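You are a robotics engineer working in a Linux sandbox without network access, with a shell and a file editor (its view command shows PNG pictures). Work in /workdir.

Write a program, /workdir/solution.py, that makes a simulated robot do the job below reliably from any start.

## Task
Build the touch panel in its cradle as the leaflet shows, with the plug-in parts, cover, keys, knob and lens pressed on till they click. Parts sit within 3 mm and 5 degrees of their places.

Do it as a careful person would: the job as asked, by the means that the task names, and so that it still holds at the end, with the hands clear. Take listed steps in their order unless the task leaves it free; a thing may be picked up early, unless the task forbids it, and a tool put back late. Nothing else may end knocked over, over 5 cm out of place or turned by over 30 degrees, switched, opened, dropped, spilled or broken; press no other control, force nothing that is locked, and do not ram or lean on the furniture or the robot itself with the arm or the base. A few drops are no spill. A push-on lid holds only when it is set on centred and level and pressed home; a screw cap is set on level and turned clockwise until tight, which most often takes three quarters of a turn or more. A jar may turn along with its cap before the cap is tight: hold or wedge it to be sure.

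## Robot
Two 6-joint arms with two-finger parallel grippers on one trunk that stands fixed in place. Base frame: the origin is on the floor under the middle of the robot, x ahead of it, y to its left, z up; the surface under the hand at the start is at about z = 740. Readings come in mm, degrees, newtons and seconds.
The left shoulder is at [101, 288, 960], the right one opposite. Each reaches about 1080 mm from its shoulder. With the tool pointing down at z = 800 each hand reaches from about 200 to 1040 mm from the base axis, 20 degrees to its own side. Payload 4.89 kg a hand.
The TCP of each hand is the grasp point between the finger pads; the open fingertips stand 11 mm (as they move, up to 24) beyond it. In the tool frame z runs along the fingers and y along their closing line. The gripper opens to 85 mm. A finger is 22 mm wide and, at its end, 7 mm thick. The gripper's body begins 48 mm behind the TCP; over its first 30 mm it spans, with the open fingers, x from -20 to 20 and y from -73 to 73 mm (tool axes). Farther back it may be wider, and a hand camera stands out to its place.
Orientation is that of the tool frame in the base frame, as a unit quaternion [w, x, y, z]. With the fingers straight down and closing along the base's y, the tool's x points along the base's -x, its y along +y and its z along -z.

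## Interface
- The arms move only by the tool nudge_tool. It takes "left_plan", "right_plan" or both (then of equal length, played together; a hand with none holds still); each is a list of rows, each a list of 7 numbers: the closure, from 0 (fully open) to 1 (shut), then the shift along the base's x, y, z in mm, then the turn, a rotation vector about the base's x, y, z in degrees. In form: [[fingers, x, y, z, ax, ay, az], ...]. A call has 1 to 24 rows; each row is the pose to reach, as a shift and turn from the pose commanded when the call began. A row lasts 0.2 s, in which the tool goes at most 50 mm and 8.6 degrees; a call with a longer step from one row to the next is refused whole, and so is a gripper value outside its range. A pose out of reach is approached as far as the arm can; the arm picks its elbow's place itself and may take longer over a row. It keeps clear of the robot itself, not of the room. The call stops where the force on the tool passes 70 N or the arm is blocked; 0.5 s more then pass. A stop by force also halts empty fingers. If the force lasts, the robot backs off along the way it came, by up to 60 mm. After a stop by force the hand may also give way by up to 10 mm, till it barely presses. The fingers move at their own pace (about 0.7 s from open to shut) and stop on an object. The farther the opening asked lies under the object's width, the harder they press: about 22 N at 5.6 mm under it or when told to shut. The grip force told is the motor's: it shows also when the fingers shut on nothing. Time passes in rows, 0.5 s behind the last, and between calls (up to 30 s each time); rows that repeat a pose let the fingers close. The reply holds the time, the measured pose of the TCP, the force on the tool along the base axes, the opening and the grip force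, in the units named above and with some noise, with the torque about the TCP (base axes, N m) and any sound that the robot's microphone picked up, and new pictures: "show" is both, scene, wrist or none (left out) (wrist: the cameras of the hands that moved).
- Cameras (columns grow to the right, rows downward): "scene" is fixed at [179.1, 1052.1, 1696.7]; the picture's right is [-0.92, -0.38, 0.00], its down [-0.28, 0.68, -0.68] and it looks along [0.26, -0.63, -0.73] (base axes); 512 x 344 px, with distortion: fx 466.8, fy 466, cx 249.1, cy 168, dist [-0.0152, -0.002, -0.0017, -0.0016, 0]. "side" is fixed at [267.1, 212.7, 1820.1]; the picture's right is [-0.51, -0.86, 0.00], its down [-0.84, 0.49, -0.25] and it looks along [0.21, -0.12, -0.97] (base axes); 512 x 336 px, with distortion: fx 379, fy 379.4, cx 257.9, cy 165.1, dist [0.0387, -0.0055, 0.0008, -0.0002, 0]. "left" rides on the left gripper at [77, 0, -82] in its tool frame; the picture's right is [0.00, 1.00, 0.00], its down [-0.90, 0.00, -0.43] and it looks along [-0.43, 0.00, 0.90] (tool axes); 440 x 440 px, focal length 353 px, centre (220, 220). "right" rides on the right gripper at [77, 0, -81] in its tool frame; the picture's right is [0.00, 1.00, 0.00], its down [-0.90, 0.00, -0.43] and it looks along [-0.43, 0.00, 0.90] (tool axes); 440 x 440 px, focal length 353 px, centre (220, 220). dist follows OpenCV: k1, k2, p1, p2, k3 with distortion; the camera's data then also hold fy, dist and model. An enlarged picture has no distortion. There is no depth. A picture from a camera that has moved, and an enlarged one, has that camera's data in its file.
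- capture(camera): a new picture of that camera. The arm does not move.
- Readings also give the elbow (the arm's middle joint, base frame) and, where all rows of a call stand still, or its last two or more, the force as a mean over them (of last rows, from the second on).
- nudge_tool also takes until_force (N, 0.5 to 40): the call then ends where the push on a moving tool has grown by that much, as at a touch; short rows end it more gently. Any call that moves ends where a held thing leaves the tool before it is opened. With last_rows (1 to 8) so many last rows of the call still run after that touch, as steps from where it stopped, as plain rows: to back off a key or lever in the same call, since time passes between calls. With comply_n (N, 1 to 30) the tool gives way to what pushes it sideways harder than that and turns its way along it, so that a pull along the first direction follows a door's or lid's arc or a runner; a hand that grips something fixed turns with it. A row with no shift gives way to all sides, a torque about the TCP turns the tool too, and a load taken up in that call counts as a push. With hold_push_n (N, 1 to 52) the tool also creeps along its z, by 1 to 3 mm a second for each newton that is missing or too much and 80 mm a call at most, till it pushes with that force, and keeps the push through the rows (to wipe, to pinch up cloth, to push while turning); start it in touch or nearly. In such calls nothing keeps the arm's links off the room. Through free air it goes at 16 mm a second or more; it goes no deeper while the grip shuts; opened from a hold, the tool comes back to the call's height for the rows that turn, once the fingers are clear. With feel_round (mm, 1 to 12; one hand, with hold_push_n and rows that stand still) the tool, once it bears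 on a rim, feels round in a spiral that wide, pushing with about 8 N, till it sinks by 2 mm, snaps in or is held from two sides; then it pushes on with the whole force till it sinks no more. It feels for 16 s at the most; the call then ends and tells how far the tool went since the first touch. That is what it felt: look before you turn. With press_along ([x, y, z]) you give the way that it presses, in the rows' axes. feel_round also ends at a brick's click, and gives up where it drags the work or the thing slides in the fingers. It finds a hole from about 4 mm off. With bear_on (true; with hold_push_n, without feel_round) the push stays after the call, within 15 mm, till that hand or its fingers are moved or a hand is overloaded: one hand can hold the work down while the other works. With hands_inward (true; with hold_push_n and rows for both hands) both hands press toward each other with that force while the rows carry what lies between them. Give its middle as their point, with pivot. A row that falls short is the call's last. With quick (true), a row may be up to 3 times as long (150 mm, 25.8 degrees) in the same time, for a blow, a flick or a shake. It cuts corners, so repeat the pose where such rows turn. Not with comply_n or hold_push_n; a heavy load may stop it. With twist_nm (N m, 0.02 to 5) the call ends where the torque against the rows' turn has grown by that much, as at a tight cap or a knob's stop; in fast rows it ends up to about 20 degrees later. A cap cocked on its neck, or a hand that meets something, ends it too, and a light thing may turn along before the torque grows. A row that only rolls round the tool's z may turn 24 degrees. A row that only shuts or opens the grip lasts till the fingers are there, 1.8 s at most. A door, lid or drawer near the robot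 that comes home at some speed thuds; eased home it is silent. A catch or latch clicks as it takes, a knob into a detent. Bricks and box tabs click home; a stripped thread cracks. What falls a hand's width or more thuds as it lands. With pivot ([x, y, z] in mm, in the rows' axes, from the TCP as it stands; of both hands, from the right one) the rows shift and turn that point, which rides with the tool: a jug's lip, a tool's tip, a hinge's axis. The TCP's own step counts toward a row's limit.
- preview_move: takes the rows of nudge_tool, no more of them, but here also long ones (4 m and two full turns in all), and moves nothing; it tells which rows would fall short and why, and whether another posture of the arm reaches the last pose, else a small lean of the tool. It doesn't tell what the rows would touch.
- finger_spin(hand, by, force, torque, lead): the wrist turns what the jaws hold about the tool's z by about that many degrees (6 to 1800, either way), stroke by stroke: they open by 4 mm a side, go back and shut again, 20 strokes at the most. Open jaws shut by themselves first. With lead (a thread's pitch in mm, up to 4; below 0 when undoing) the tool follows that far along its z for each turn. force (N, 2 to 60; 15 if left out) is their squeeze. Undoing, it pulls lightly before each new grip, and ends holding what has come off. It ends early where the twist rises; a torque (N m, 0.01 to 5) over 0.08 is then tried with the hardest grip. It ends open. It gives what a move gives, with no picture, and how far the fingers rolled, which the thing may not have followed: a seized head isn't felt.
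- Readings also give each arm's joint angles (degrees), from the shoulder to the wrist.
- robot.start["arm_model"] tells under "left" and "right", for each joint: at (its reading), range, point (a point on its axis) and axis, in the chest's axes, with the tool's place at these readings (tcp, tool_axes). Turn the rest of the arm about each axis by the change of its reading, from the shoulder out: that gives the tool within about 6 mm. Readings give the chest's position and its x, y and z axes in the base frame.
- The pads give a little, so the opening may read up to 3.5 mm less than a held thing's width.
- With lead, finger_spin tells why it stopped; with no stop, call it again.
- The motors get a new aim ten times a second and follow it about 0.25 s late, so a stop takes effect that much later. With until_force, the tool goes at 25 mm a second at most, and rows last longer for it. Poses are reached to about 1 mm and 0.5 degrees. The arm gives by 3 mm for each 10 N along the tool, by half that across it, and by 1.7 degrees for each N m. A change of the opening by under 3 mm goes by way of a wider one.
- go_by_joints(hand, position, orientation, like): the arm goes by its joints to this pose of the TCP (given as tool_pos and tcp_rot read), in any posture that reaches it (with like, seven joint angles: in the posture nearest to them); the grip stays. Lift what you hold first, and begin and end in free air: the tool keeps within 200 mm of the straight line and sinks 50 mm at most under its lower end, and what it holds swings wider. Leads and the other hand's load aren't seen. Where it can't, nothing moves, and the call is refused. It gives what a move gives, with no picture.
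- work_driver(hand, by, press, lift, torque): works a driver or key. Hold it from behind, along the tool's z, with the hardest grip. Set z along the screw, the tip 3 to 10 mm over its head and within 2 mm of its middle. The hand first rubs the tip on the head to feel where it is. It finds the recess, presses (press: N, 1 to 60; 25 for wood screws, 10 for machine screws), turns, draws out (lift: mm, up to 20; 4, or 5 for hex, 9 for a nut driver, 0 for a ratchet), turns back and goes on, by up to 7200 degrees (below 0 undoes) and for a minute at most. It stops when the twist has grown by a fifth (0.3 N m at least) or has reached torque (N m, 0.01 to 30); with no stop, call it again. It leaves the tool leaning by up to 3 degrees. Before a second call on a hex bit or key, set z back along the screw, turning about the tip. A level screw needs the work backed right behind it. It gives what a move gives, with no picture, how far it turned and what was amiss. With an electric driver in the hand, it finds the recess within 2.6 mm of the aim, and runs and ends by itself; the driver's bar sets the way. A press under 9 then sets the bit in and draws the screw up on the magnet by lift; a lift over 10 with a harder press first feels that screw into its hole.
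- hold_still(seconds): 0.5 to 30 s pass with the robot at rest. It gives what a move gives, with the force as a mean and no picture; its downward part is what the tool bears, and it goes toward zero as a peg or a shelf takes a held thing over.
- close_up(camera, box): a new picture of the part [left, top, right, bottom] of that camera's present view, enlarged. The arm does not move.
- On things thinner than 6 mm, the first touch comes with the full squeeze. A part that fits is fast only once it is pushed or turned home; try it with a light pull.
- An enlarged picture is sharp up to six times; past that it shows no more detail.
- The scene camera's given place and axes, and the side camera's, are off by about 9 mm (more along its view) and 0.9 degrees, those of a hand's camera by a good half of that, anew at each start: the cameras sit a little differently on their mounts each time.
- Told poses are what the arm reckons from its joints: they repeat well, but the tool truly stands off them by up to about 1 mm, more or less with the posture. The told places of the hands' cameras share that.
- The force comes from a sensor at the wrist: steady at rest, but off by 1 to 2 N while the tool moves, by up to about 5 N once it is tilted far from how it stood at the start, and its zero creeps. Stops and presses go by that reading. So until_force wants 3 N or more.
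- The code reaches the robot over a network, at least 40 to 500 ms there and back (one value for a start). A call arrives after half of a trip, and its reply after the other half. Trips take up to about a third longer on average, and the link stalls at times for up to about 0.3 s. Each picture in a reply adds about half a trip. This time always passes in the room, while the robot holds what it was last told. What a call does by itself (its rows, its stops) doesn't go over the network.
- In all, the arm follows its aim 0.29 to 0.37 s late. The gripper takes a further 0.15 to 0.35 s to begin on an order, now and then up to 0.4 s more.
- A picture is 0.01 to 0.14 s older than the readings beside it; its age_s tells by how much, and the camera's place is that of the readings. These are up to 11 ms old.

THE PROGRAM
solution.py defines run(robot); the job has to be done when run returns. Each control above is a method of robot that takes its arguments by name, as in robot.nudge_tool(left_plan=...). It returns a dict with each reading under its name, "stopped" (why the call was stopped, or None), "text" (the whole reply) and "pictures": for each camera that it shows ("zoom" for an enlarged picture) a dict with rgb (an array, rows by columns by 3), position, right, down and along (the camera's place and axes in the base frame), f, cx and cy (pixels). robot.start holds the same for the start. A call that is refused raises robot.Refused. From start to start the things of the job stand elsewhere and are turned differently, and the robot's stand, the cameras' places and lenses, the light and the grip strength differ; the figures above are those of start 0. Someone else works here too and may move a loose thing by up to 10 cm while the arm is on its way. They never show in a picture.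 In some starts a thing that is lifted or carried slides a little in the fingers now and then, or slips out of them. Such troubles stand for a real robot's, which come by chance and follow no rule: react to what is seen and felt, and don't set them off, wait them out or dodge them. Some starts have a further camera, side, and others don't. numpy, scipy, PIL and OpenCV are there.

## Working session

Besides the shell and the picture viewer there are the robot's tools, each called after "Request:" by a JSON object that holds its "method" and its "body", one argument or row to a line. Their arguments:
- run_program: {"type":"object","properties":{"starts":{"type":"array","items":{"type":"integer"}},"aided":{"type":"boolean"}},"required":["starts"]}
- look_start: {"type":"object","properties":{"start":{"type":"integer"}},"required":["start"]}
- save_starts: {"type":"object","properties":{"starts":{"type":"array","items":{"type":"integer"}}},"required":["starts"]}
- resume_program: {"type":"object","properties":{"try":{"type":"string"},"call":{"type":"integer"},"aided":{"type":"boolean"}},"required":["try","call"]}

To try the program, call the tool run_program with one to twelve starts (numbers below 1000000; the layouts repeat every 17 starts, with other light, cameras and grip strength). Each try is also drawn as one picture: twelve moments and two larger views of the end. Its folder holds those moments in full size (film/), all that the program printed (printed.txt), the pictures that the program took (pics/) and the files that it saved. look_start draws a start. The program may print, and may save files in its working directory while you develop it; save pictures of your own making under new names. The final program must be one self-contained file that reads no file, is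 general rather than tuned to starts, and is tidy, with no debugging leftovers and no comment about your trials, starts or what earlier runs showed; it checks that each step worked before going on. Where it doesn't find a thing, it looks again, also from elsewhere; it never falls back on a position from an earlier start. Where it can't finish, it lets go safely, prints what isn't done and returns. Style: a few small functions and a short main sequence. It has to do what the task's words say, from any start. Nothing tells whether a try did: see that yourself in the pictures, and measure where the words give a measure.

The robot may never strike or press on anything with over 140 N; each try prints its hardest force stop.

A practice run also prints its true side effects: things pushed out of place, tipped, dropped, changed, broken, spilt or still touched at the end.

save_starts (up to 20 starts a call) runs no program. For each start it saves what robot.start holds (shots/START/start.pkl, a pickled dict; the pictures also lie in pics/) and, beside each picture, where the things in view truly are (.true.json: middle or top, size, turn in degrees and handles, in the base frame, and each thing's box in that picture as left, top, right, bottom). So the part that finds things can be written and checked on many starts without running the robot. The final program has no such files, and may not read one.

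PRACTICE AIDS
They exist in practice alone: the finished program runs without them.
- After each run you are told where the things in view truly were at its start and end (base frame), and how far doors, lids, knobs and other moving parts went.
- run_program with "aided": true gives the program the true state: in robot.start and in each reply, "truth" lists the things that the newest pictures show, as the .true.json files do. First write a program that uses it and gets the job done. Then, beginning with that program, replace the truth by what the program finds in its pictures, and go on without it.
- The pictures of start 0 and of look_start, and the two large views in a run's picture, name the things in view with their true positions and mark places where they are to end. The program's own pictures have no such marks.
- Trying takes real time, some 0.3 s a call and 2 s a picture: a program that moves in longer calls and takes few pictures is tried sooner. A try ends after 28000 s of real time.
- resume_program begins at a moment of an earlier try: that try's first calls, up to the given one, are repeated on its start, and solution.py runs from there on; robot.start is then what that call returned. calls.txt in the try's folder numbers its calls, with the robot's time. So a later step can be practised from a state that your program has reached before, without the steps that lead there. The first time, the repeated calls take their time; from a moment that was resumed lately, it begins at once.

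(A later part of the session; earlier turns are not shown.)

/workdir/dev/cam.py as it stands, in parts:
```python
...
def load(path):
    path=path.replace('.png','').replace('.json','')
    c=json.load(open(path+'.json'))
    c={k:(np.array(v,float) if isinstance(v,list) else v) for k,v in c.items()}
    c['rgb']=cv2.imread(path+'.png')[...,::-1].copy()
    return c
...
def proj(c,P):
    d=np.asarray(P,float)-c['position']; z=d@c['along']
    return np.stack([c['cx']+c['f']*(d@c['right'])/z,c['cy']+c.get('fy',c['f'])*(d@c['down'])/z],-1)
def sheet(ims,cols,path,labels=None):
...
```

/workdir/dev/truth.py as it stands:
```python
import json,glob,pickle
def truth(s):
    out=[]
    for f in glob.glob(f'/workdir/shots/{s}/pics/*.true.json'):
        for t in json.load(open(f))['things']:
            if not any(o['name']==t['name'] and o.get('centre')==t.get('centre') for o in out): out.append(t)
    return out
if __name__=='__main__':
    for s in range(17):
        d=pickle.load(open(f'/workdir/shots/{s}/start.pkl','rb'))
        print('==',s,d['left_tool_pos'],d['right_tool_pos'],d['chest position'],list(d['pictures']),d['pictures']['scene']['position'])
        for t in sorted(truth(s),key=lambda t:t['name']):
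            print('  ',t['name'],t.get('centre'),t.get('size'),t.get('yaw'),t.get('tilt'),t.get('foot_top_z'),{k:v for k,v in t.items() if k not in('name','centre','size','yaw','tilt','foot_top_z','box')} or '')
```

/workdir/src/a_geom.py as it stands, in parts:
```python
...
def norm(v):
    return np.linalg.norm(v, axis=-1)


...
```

Request:
{"method": "run_program", "body": {
  "starts": [0,1,2,3,4,5,6,8,9]
}}

```text
start 0: the program ran to its end; ended at 28 s after 21 calls; force stops 0; side effects: none; picture: runs/006_start0/film.png
truly, at the start (base frame, mm): back shell middle [631.0, 321.0, 761.0], turned -94.0 degrees; circuit board middle [440.0, 458.0, 747.0], turned -168.0 degrees; spacer middle [660.0, 136.0, 751.0], turned -57.0 degrees; spacer middle [408.0, 201.0, 751.0], turned 101.0 degrees; spacer middle [526.0, 268.0, 751.0], turned 121.0 degrees; spacer middle [351.0, 249.0, 751.0], turned 116.0 degrees; display carrier middle [503.0, -107.0, 746.0], turned 89.0 degrees; display module middle [673.0, 490.0, 748.0], turned -12.0 degrees; cover glass middle [565.0, -329.0, 748.0], turned 32.0 degrees; relay middle [333.0, 429.0, 748.0], turned 86.0 degrees; relay middle [454.0, 268.0, 748.0], turned 173.0 degrees; terminal block middle [342.0, -185.0, 748.0], turned 98.0 degrees; buzzer middle [508.0, 331.0, 747.0], turned -95.0 degrees; front cover middle [644.0, -150.0, 768.0], turned -89.0 degrees; green key cap middle [404.0, 47.0, 748.0], turned -8.0 degrees; yellow key cap middle [475.0, -226.0, 748.0], turned -93.0 degrees
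truly, at the end (base frame, mm): back shell middle [631.0, 321.0, 761.0], turned -94.0 degrees; circuit board middle [440.0, 458.0, 747.0], turned -168.0 degrees; spacer middle [660.0, 136.0, 751.0], turned -57.0 degrees; spacer middle [408.0, 201.0, 751.0], turned 101.0 degrees; spacer middle [526.0, 268.0, 751.0], turned 121.0 degrees; spacer middle [351.0, 249.0, 751.0], turned 116.0 degrees; display carrier middle [503.0, -107.0, 746.0], turned 89.0 degrees; display module middle [673.0, 490.0, 748.0], turned -12.0 degrees; cover glass middle [565.0, -329.0, 748.0], turned 32.0 degrees; relay middle [333.0, 429.0, 748.0], turned 86.0 degrees; relay middle [454.0, 268.0, 748.0], turned 173.0 degrees; terminal block middle [342.0, -185.0, 748.0], turned 98.0 degrees; buzzer middle [508.0, 331.0, 747.0], turned -95.0 degrees; front cover middle [644.0, -150.0, 768.0], turned -89.0 degrees; green key cap middle [404.0, 47.0, 748.0], turned -8.0 degrees; yellow key cap middle [475.0, -226.0, 748.0], turned -93.0 degrees

start 1: the program ran to its end; ended at 32 s after 21 calls; force stops 0; side effects: none; picture: runs/006_start1/film.png
truly, at the start (base frame, mm): back shell middle [703.0, 249.0, 761.0], turned -113.0 degrees; circuit board middle [515.0, 222.0, 747.0], turned -83.0 degrees; spacer middle [590.0, -242.0, 751.0], turned -37.0 degrees; spacer middle [455.0, 12.0, 751.0], turned -98.0 degrees; spacer middle [722.0, 95.0, 751.0], turned -63.0 degrees; spacer middle [469.0, 71.0, 751.0], turned -177.0 degrees; display carrier middle [431.0, -438.0, 746.0], turned 87.0 degrees; display module middle [641.0, 405.0, 751.0], turned -5.0 degrees; cover glass middle [726.0, -398.0, 746.0], turned -5.0 degrees; relay middle [604.0, 125.0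, 748.0], turned -6.0 degrees; relay middle [409.0, 184.0, 748.0], turned 122.0 degrees; terminal block middle [541.0, -254.0, 748.0], turned 174.0 degrees; buzzer middle [480.0, -320.0, 747.0], turned 96.0 degrees; front cover middle [689.0, -222.0, 768.0], turned -79.0 degrees; green key cap middle [415.0, 37.0, 748.0], turned -179.0 degrees; yellow key cap middle [500.0, -171.0, 748.0], turned 85.0 degrees
truly, at the end (base frame, mm): back shell middle [703.0, 249.0, 761.0], turned -113.0 degrees; circuit board middle [515.0, 222.0, 747.0], turned -83.0 degrees; spacer middle [590.0, -242.0, 751.0], turned -37.0 degrees; spacer middle [455.0, 12.0, 751.0], turned -98.0 degrees; spacer middle [722.0, 95.0, 751.0], turned -63.0 degrees; spacer middle [469.0, 71.0, 751.0], turned -177.0 degrees; display carrier middle [431.0, -438.0, 746.0], turned 87.0 degrees; display module middle [641.0, 405.0, 751.0], turned -5.0 degrees; cover glass middle [726.0, -398.0, 746.0], turned -5.0 degrees; relay middle [604.0, 125.0, 748.0], turned -6.0 degrees; relay middle [409.0, 184.0, 748.0], turned 122.0 degrees; terminal block middle [541.0, -254.0, 748.0], turned 174.0 degrees; buzzer middle [480.0, -320.0, 747.0], turned 96.0 degrees; front cover middle [689.0, -222.0, 768.0], turned -79.0 degrees; green key cap middle [415.0, 37.0, 748.0], turned -179.0 degrees; yellow key cap middle [500.0, -171.0, 748.0], turned 85.0 degrees

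start 2: the program ran to its end; ended at 27 s after 21 calls; force stops 0; side effects: none; picture: runs/006_start2/film.png
truly, at the start (base frame, mm): back shell middle [759.0, 278.0, 761.0], turned 92.0 degrees; circuit board middle [585.0, 271.0, 747.0], turned 79.0 degrees; spacer middle [581.0, 406.0, 751.0], turned 9.0 degrees; spacer middle [674.0, 190.0, 751.0], turned 166.0 degrees; spacer middle [787.0, 22.0, 751.0], turned 98.0 degrees; spacer middle [572.0, 126.0, 751.0], turned -64.0 degrees; display carrier middle [582.0, -224.0, 746.0], turned -95.0 degrees; display module middle [727.0, 447.0, 751.0], turned -6.0 degrees; cover glass middle [689.0, -348.0, 749.0], turned -1.0 degrees; relay middle [734.0, -80.0, 748.0], turned 173.0 degrees; relay middle [620.0, -91.0, 748.0], turned 14.0 degrees; terminal block middle [774.0, -60.0, 748.0], turned 124.0 degrees; buzzer middle [543.0, -14.0, 747.0], turned -134.0 degrees; front cover middle [731.0, -209.0, 768.0], turned -97.0 degrees; green key cap middle [477.0, 8.0, 748.0], turned 130.0 degrees; yellow key cap middle [441.0, -245.0, 748.0], turned 119.0 degrees
truly, at the end (base frame, mm): back shell middle [759.0, 278.0, 761.0], turned 92.0 degrees; circuit board middle [585.0, 271.0, 747.0], turned 79.0 degrees; spacer middle [674.0, 190.0, 751.0], turned 166.0 degrees; spacer middle [787.0, 22.0, 751.0], turned 98.0 degrees; display carrier middle [582.0, -224.0, 746.0], turned -95.0 degrees; display module middle [727.0, 447.0, 751.0], turned -6.0 degrees; cover glass middle [689.0, -348.0, 749.0], turned -1.0 degrees; relay middle [734.0, -80.0, 748.0], turned 173.0 degrees; relay middle [620.0, -91.0, 748.0], turned 14.0 degrees; terminal block middle [774.0, -60.0, 748.0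], turned 124.0 degrees; buzzer middle [543.0, -14.0, 747.0], turned -134.0 degrees; front cover middle [731.0, -209.0, 768.0], turned -97.0 degrees; green key cap middle [477.0, 8.0, 748.0], turned 130.0 degrees; yellow key cap middle [441.0, -245.0, 748.0], turned 119.0 degrees; blue key cap middle [529.0, -382.0, 748.0], turned -147.0 degrees; red key cap middle [536.0, 91.0, 748.0], turned -9.0 degrees

start 3: the program ran to its end; ended at 28 s after 21 calls; force stops 0; side effects: none; picture: runs/006_start3/film.png
truly, at the start (base frame, mm): back shell middle [603.0, 231.0, 761.0], turned -102.0 degrees; circuit board middle [444.0, 253.0, 747.0], turned -87.0 degrees; spacer middle [637.0, 22.0, 751.0], turned -20.0 degrees; spacer middle [397.0, 24.0, 751.0], turned -1.0 degrees; spacer middle [372.0, 76.0, 751.0], turned 146.0 degrees; spacer middle [278.0, -239.0, 751.0], turned 146.0 degrees; display carrier middle [435.0, -236.0, 746.0], turned -95.0 degrees; display module middle [549.0, 433.0, 748.0], turned 0.0 degrees; cover glass middle [478.0, -437.0, 746.0], turned -12.0 degrees; relay middle [450.0, 447.0, 748.0], turned 51.0 degrees; relay middle [361.0, -44.0, 748.0], turned -118.0 degrees; terminal block middle [297.0, 66.0, 748.0], turned -120.0 degrees; buzzer middle [377.0, -126.0, 747.0], turned -135.0 degrees; front cover middle [578.0, -247.0, 768.0], turned 81.0 degrees; green key cap middle [687.0, -451.0, 748.0], turned 127.0 degrees; yellow key cap middle [330.0, -395.0, 748.0], turned -91.0 degrees
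truly, at the end (base frame, mm): back shell middle [603.0, 231.0, 761.0], turned -102.0 degrees; circuit board middle [444.0, 253.0, 747.0], turned -87.0 degrees; spacer middle [637.0, 22.0, 751.0], turned -20.0 degrees; spacer middle [397.0, 24.0, 751.0], turned -1.0 degrees; spacer middle [372.0, 76.0, 751.0], turned 146.0 degrees; spacer middle [278.0, -239.0, 751.0], turned 146.0 degrees; display carrier middle [435.0, -236.0, 746.0], turned -95.0 degrees; display module middle [549.0, 433.0, 748.0], turned 0.0 degrees; cover glass middle [478.0, -437.0, 746.0], turned -12.0 degrees; relay middle [450.0, 447.0, 748.0], turned 51.0 degrees; relay middle [361.0, -44.0, 748.0], turned -118.0 degrees; terminal block middle [297.0, 66.0, 748.0], turned -120.0 degrees; buzzer middle [377.0, -126.0, 747.0], turned -135.0 degrees; front cover middle [578.0, -247.0, 768.0], turned 81.0 degrees; green key cap middle [687.0, -451.0, 748.0], turned 127.0 degrees; yellow key cap middle [330.0, -395.0, 748.0], turned -91.0 degrees

start 4: the program ran to its end; ended at 25 s after 21 calls; force stops 0; side effects: none; picture: runs/006_start4/film.png
truly, at the start (base frame, mm): back shell middle [573.0, 318.0, 761.0], turned -90.0 degrees; circuit board middle [401.0, 355.0, 747.0], turned -109.0 degrees; spacer middle [568.0, 2.0, 751.0], turned -78.0 degrees; spacer middle [622.0, 42.0, 751.0], turned -130.0 degrees; spacer middle [468.0, 241.0, 751.0], turned -75.0 degrees; spacer middle [581.0, 43.0, 751.0], turned -31.0 degrees; display carrier middle [380.0, -135.0, 746.0], turned -90.0 degrees; display module middle [613.0, 475.0, 743.0], turned -21.0 degrees; cover glass middle [546.0, -308.0, 748.0], turned 1.0 degrees; relay middle [325.0, 215.0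, 748.0], turned -28.0 degrees; relay middle [295.0, 137.0, 748.0], turned 51.0 degrees; terminal block middle [251.0, 120.0, 748.0], turned -132.0 degrees; buzzer middle [573.0, 93.0, 747.0], turned 160.0 degrees; front cover middle [508.0, -157.0, 768.0], turned -96.0 degrees; green key cap middle [213.0, -32.0, 748.0], turned 41.0 degrees; yellow key cap middle [314.0, -26.0, 748.0], turned -56.0 degrees
truly, at the end (base frame, mm): back shell middle [573.0, 318.0, 761.0], turned -90.0 degrees; circuit board middle [401.0, 355.0, 747.0], turned -109.0 degrees; spacer middle [568.0, 2.0, 751.0], turned -78.0 degrees; spacer middle [622.0, 42.0, 751.0], turned -130.0 degrees; spacer middle [468.0, 241.0, 751.0], turned -75.0 degrees; spacer middle [581.0, 43.0, 751.0], turned -31.0 degrees; display carrier middle [380.0, -135.0, 746.0], turned -90.0 degrees; display module middle [613.0, 475.0, 743.0], turned -21.0 degrees; cover glass middle [546.0, -308.0, 748.0], turned 1.0 degrees; relay middle [325.0, 215.0, 748.0], turned -28.0 degrees; relay middle [295.0, 137.0, 748.0], turned 51.0 degrees; terminal block middle [251.0, 120.0, 748.0], turned -132.0 degrees; buzzer middle [573.0, 93.0, 747.0], turned 160.0 degrees; front cover middle [508.0, -157.0, 768.0], turned -96.0 degrees; green key cap middle [213.0, -32.0, 748.0], turned 41.0 degrees; yellow key cap middle [314.0, -26.0, 748.0], turned -56.0 degrees

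start 5: the program ran to its end; ended at 37 s after 21 calls; force stops 0; side effects: none; picture: runs/006_start5/film.png
truly, at the start (base frame, mm): back shell middle [760.0, 283.0, 761.0], turned -95.0 degrees; circuit board middle [630.0, 285.0, 747.0], turned -90.0 degrees; spacer middle [538.0, 121.0, 751.0], turned -84.0 degrees; spacer middle [496.0, 212.0, 751.0], turned 27.0 degrees; spacer middle [507.0, 345.0, 751.0], turned 147.0 degrees; spacer middle [668.0, -311.0, 751.0], turned 130.0 degrees; display carrier middle [616.0, -159.0, 746.0], turned -91.0 degrees; display module middle [747.0, 444.0, 751.0], turned -6.0 degrees; cover glass middle [745.0, -387.0, 747.0], turned 24.0 degrees; relay middle [474.0, -102.0, 748.0], turned 117.0 degrees; relay middle [531.0, 44.0, 748.0], turned 95.0 degrees; terminal block middle [838.0, 154.0, 748.0], turned -148.0 degrees; buzzer middle [534.0, 218.0, 747.0], turned 144.0 degrees; front cover middle [846.0, -250.0, 768.0], turned -178.0 degrees; green key cap middle [543.0, 169.0, 748.0], turned -173.0 degrees; yellow key cap middle [507.0, -305.0, 748.0], turned -103.0 degrees
truly, at the end (base frame, mm): back shell middle [760.0, 283.0, 761.0], turned -95.0 degrees; circuit board middle [630.0, 285.0, 747.0], turned -90.0 degrees; spacer middle [538.0, 121.0, 751.0], turned -84.0 degrees; spacer middle [496.0, 212.0, 751.0], turned 27.0 degrees; spacer middle [507.0, 345.0, 751.0], turned 147.0 degrees; spacer middle [668.0, -311.0, 751.0], turned 130.0 degrees; display carrier middle [616.0, -159.0, 746.0], turned -91.0 degrees; display module middle [747.0, 444.0, 751.0], turned -6.0 degrees; cover glass middle [745.0, -387.0, 747.0], turned 24.0 degrees; relay middle [474.0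, -102.0, 748.0], turned 117.0 degrees; relay middle [531.0, 44.0, 748.0], turned 95.0 degrees; terminal block middle [838.0, 154.0, 748.0], turned -148.0 degrees; buzzer middle [534.0, 218.0, 747.0], turned 144.0 degrees; front cover middle [846.0, -250.0, 768.0], turned -178.0 degrees; green key cap middle [543.0, 169.0, 748.0], turned -173.0 degrees; yellow key cap middle [507.0, -305.0, 748.0], turned -103.0 degrees

start 6: the program ran to its end; ended at 33 s after 21 calls; force stops 0; side effects: none; picture: runs/006_start6/film.png
truly, at the start (base frame, mm): back shell middle [723.0, 272.0, 761.0], turned -86.0 degrees; circuit board middle [558.0, 285.0, 747.0], turned -111.0 degrees; spacer middle [428.0, -35.0, 751.0], turned 85.0 degrees; spacer middle [506.0, 135.0, 751.0], turned 76.0 degrees; spacer middle [486.0, -75.0, 751.0], turned -28.0 degrees; spacer middle [731.0, -69.0, 751.0], turned -131.0 degrees; display carrier middle [530.0, -185.0, 746.0], turned -90.0 degrees; display module middle [643.0, 452.0, 751.0], turned 9.0 degrees; cover glass middle [605.0, -379.0, 747.0], turned 10.0 degrees; relay middle [455.0, 80.0, 748.0], turned 56.0 degrees; relay middle [464.0, 419.0, 748.0], turned -138.0 degrees; terminal block middle [442.0, 156.0, 748.0], turned 170.0 degrees; buzzer middle [417.0, 26.0, 747.0], turned 27.0 degrees; front cover middle [670.0, -185.0, 768.0], turned -90.0 degrees; green key cap middle [513.0, -322.0, 748.0], turned -85.0 degrees; yellow key cap middle [392.0, -279.0, 748.0], turned -166.0 degrees
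truly, at the end (base frame, mm): back shell middle [723.0, 272.0, 761.0], turned -86.0 degrees; circuit board middle [558.0, 285.0, 747.0], turned -111.0 degrees; spacer middle [428.0, -35.0, 751.0], turned 85.0 degrees; spacer middle [506.0, 135.0, 751.0], turned 76.0 degrees; spacer middle [486.0, -75.0, 751.0], turned -28.0 degrees; spacer middle [731.0, -69.0, 751.0], turned -131.0 degrees; display carrier middle [530.0, -185.0, 746.0], turned -90.0 degrees; display module middle [643.0, 452.0, 751.0], turned 9.0 degrees; cover glass middle [605.0, -379.0, 747.0], turned 10.0 degrees; relay middle [455.0, 80.0, 748.0], turned 56.0 degrees; relay middle [464.0, 419.0, 748.0], turned -138.0 degrees; terminal block middle [442.0, 156.0, 748.0], turned 170.0 degrees; buzzer middle [417.0, 26.0, 747.0], turned 27.0 degrees; front cover middle [670.0, -185.0, 768.0], turned -90.0 degrees; green key cap middle [513.0, -322.0, 748.0], turned -85.0 degrees; yellow key cap middle [392.0, -279.0, 748.0], turned -166.0 degrees

start 8: the program ran to its end; ended at 25 s after 21 calls; force stops 0; side effects: none; picture: runs/006_start8/film.png
truly, at the start (base frame, mm): back shell middle [627.0, 366.0, 761.0], turned -89.0 degrees; circuit board middle [470.0, 487.0, 747.0], turned -54.0 degrees; spacer middle [370.0, -44.0, 751.0], turned 108.0 degrees; spacer middle [741.0, 220.0, 751.0], turned 139.0 degrees; spacer middle [478.0, 145.0, 751.0], turned 8.0 degrees; spacer middle [762.0, 123.0, 751.0], turned 145.0 degrees; display carrier middle [551.0, -98.0, 746.0], turned -78.0 degrees; display module middle [658.0, 598.0, 743.0], turned -10.0 degrees; cover glass middle [569.0, -254.0, 747.0], turned -17.0 degrees; relay middle [447.0, 140.0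, 748.0], turned 79.0 degrees; relay middle [401.0, 232.0, 748.0], turned -128.0 degrees; terminal block middle [603.0, 18.0, 748.0], turned 173.0 degrees; buzzer middle [499.0, 99.0, 747.0], turned 75.0 degrees; front cover middle [712.0, -92.0, 768.0], turned -100.0 degrees; green key cap middle [453.0, 73.0, 748.0], turned -162.0 degrees; yellow key cap middle [478.0, -255.0, 748.0], turned -148.0 degrees
truly, at the end (base frame, mm): back shell middle [627.0, 366.0, 761.0], turned -89.0 degrees; circuit board middle [470.0, 487.0, 747.0], turned -54.0 degrees; spacer middle [370.0, -44.0, 751.0], turned 108.0 degrees; spacer middle [741.0, 220.0, 751.0], turned 139.0 degrees; spacer middle [478.0, 145.0, 751.0], turned 8.0 degrees; spacer middle [762.0, 123.0, 751.0], turned 145.0 degrees; display carrier middle [551.0, -98.0, 746.0], turned -78.0 degrees; display module middle [658.0, 598.0, 743.0], turned -10.0 degrees; cover glass middle [569.0, -254.0, 747.0], turned -17.0 degrees; relay middle [447.0, 140.0, 748.0], turned 79.0 degrees; relay middle [401.0, 232.0, 748.0], turned -128.0 degrees; terminal block middle [603.0, 18.0, 748.0], turned 173.0 degrees; buzzer middle [499.0, 99.0, 747.0], turned 75.0 degrees; front cover middle [712.0, -92.0, 768.0], turned -100.0 degrees; green key cap middle [453.0, 73.0, 748.0], turned -162.0 degrees; yellow key cap middle [478.0, -255.0, 748.0], turned -148.0 degrees

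start 9: the program ran to its end; ended at 29 s after 21 calls; force stops 0; side effects: none; picture: runs/006_start9/film.png
truly, at the start (base frame, mm): back shell middle [672.0, 389.0, 761.0], turned -94.0 degrees; circuit board middle [537.0, 387.0, 747.0], turned -88.0 degrees; spacer middle [408.0, 284.0, 751.0], turned 148.0 degrees; spacer middle [412.0, 179.0, 751.0], turned 146.0 degrees; spacer middle [591.0, -33.0, 751.0], turned -19.0 degrees; spacer middle [461.0, 179.0, 751.0], turned -119.0 degrees; display carrier middle [518.0, -89.0, 746.0], turned -91.0 degrees; display module middle [681.0, 553.0, 751.0], turned -3.0 degrees; cover glass middle [715.0, -280.0, 746.0], turned 11.0 degrees; relay middle [453.0, 329.0, 748.0], turned -75.0 degrees; relay middle [489.0, 139.0, 748.0], turned -168.0 degrees; terminal block middle [393.0, 346.0, 748.0], turned 171.0 degrees; buzzer middle [560.0, -276.0, 747.0], turned -176.0 degrees; front cover middle [689.0, -74.0, 768.0], turned -94.0 degrees; green key cap middle [552.0, -318.0, 748.0], turned 82.0 degrees; yellow key cap middle [579.0, -217.0, 748.0], turned 103.0 degrees
truly, at the end (base frame, mm): back shell middle [672.0, 389.0, 761.0], turned -94.0 degrees; circuit board middle [537.0, 387.0, 747.0], turned -88.0 degrees; spacer middle [408.0, 284.0, 751.0], turned 148.0 degrees; spacer middle [412.0, 179.0, 751.0], turned 146.0 degrees; spacer middle [591.0, -33.0, 751.0], turned -19.0 degrees; spacer middle [461.0, 179.0, 751.0], turned -119.0 degrees; display carrier middle [518.0, -89.0, 746.0], turned -91.0 degrees; display module middle [681.0, 553.0, 751.0], turned -3.0 degrees; cover glass middle [715.0, -280.0, 746.0], turned 11.0 degrees; relay middle [453.0,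 329.0, 748.0], turned -75.0 degrees; relay middle [489.0, 139.0, 748.0], turned -168.0 degrees; terminal block middle [393.0, 346.0, 748.0], turned 171.0 degrees; buzzer middle [560.0, -276.0, 747.0], turned -176.0 degrees; front cover middle [689.0, -74.0, 768.0], turned -94.0 degrees; green key cap middle [552.0, -318.0, 748.0], turned 82.0 degrees; yellow key cap middle [579.0, -217.0, 748.0], turned 103.0 degrees
```

```bash
cd /workdir; ls runs
```

```text
002_start13
003_start13
004_start7
005_start7
006_start0
006_start1
006_start2
006_start3
006_start4
006_start5
006_start6
006_start8
006_start9
```

```bash
cd /workdir/dev && cat ../runs/006*/printed.txt; cat > col.py <<'E'
from cam import *
from truth import truth
import glob,pickle
ims=[];stats={}
for s in (0,1,2,3,4,5,6,8,9):
    fs=[f for f in sorted(glob.glob(f'../runs/006_start{s}/pics/*.png')) if '000_' not in f]
    cs=[load(f) for f in fs]
    ims.append(cs[3 if s%2 else 7]['rgb'][::-1,::-1])
    tb=[]
    for c in cs:
        L=np.log(cv2.GaussianBlur(c['rgb'].astype(np.float32),(0,0),.8)+8)
        m=(L[...,2]-L[...,0]>.12)&(L[...,2]-L[...,0]<.7)&(L[...,1]>4.3)
        t=np.median(L[m],0);tb.append(np.exp(t)-8);L-=t
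        for o in truth(s):
            a=np.radians(o['yaw']);off={'circuit board':(-65,0,742),'display carrier':(0,10,742),'front cover':(60,-10,782),'back shell':(0,0,743),'relay':(0,4,756),'terminal block':(0,4,757),'spacer':(0,4,762)}.get(o['name'],(0,0,o['foot_top_z'][1]-1))
            P=[o['centre'][0]+off[0]*np.cos(a)-off[1]*np.sin(a),o['centre'][1]+off[0]*np.sin(a)+off[1]*np.cos(a),off[2]]
            u,v=proj(c,P).astype(int)
            if 10<u<430 and 10<v<275:
                w=L[v-6:v+7,u-6:u+7].reshape(-1,3)
                if o['size'][0]<30: w=w[np.argsort(-(np.linalg.norm(w-w.mean(1,keepdims=True),axis=1) if o['name']!='buzzer' else -w.mean(1)))[:30]]
                q=np.median(w,0);stats.setdefault(o['name'],[]).append([q[0]-q[1],q[2]-q[1],q.mean()])
    print(s,np.min(tb,0).round(),np.max(tb,0).round())
for k,v in stats.items(): print(k,len(v),*np.percentile(v,[3,50,97],axis=0).T.round(2))
for s in range(17):
    d=pickle.load(open(f'../shots/{s}/start.pkl','rb'))['pictures']
    print(s,[np.median(d[h]['rgb'][:200].reshape(-1,3),0) for h in('left','right')],end=' ')
sheet(ims[:8],4,'../view/a.png')
E
python3 col.py
```

```text
0 [107. 128. 144.] [136. 163. 177.]
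1 [102. 124. 142.] [124. 148. 166.]
2 [108. 133. 153.] [128. 164. 182.]
3 [ 88. 109. 125.] [103. 130. 148.]
4 [73. 88. 99.] [108. 139. 152.]
5 [105. 132. 152.] [131. 170. 196.]
6 [ 81. 105. 124.] [109. 167. 191.]
8 [104. 120. 139.] [133. 157. 181.]
9 [111. 140. 169.] [130. 164. 199.]
circuit board 21 [-0.53 -0.37 -0.05] [-0.54 -0.46 -0.3 ] [-0.58 -0.4  -0.12]
display module 16 [0.09 0.14 0.19] [-0.13 -0.07 -0.04] [-1.05 -0.89  0.23]
back shell 16 [0.15 0.17 0.18] [-0.11 -0.09 -0.08] [-0.33 -0.19 -0.07]
spacer 69 [0.08 0.19 0.2 ] [-0.18 -0.14 -0.06] [-0.38  0.2   0.46]
buzzer 21 [-0.02  0.13  0.19] [-0.12 -0.06  0.01] [-1.56 -0.81 -0.51]
display carrier 16 [-0.13 -0.06  0.03] [0.26 0.36 0.44] [-0.24 -0.14 -0.04]
relay 33 [0.62 0.81 0.89] [-0.9  -0.65 -0.43] [-0.92 -0.14  0.07]
green key cap 16 [-0.69 -0.52 -0.32] [-0.67 -0.61 -0.5 ] [-0.87 -0.35 -0.13]
cover glass 18 [-0.2  -0.17  0.03] [-0.12 -0.1  -0.05] [-0.58 -0.38  0.  ]
front cover 13 [0.18 0.19 0.21] [-0.17 -0.15 -0.13] [0.4  0.45 0.52]
terminal block 13 [-0.73 -0.46 -0.15] [-0.65 -0.53 -0.22] [-0.84 -0.27 -0.01]
yellow key cap 19 [0.24 0.31 0.38] [-1.52 -1.07 -0.9 ] [-0.3   0.04  0.2 ]
0 [array([122., 145., 164.]), array([117., 135., 163.])] 1 [array([64., 74., 70.]), array([122., 142., 159.])] 2 [array([121., 148., 170.]), array([133., 159., 181.])] 3 [array([69., 96., 80.]), array([ 86., 105., 124.])] 4 [array([76., 90., 98.]), array([ 82., 103., 114.])] 5 [array([122., 153., 174.]), array([126., 160., 192.])] 6 [array([ 96., 124., 144.]), array([ 98., 146., 178.])] 7 [array([70., 83., 86.]), array([101., 127., 147.])] 8 [array([ 98., 101., 116.]), array([127., 149., 178.])] 9 [array([101., 132., 140.]), array([135., 168., 206.])] 10 [array([122., 146., 166.]), array([ 88., 110., 131.])] 11 [array([ 95., 111., 127.]),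 array([103., 132., 155.])] 12 [array([ 93., 101.,  98.]), array([120., 138., 150.])] 13 [array([121., 143., 161.]), array([117., 141., 164.])] 14 [array([108., 143., 177.]), array([ 90., 118., 143.])] 15 [array([ 89., 103., 114.]), array([105., 131., 157.])] 16 [array([111., 140., 157.]), array([113., 141., 163.])] 
```

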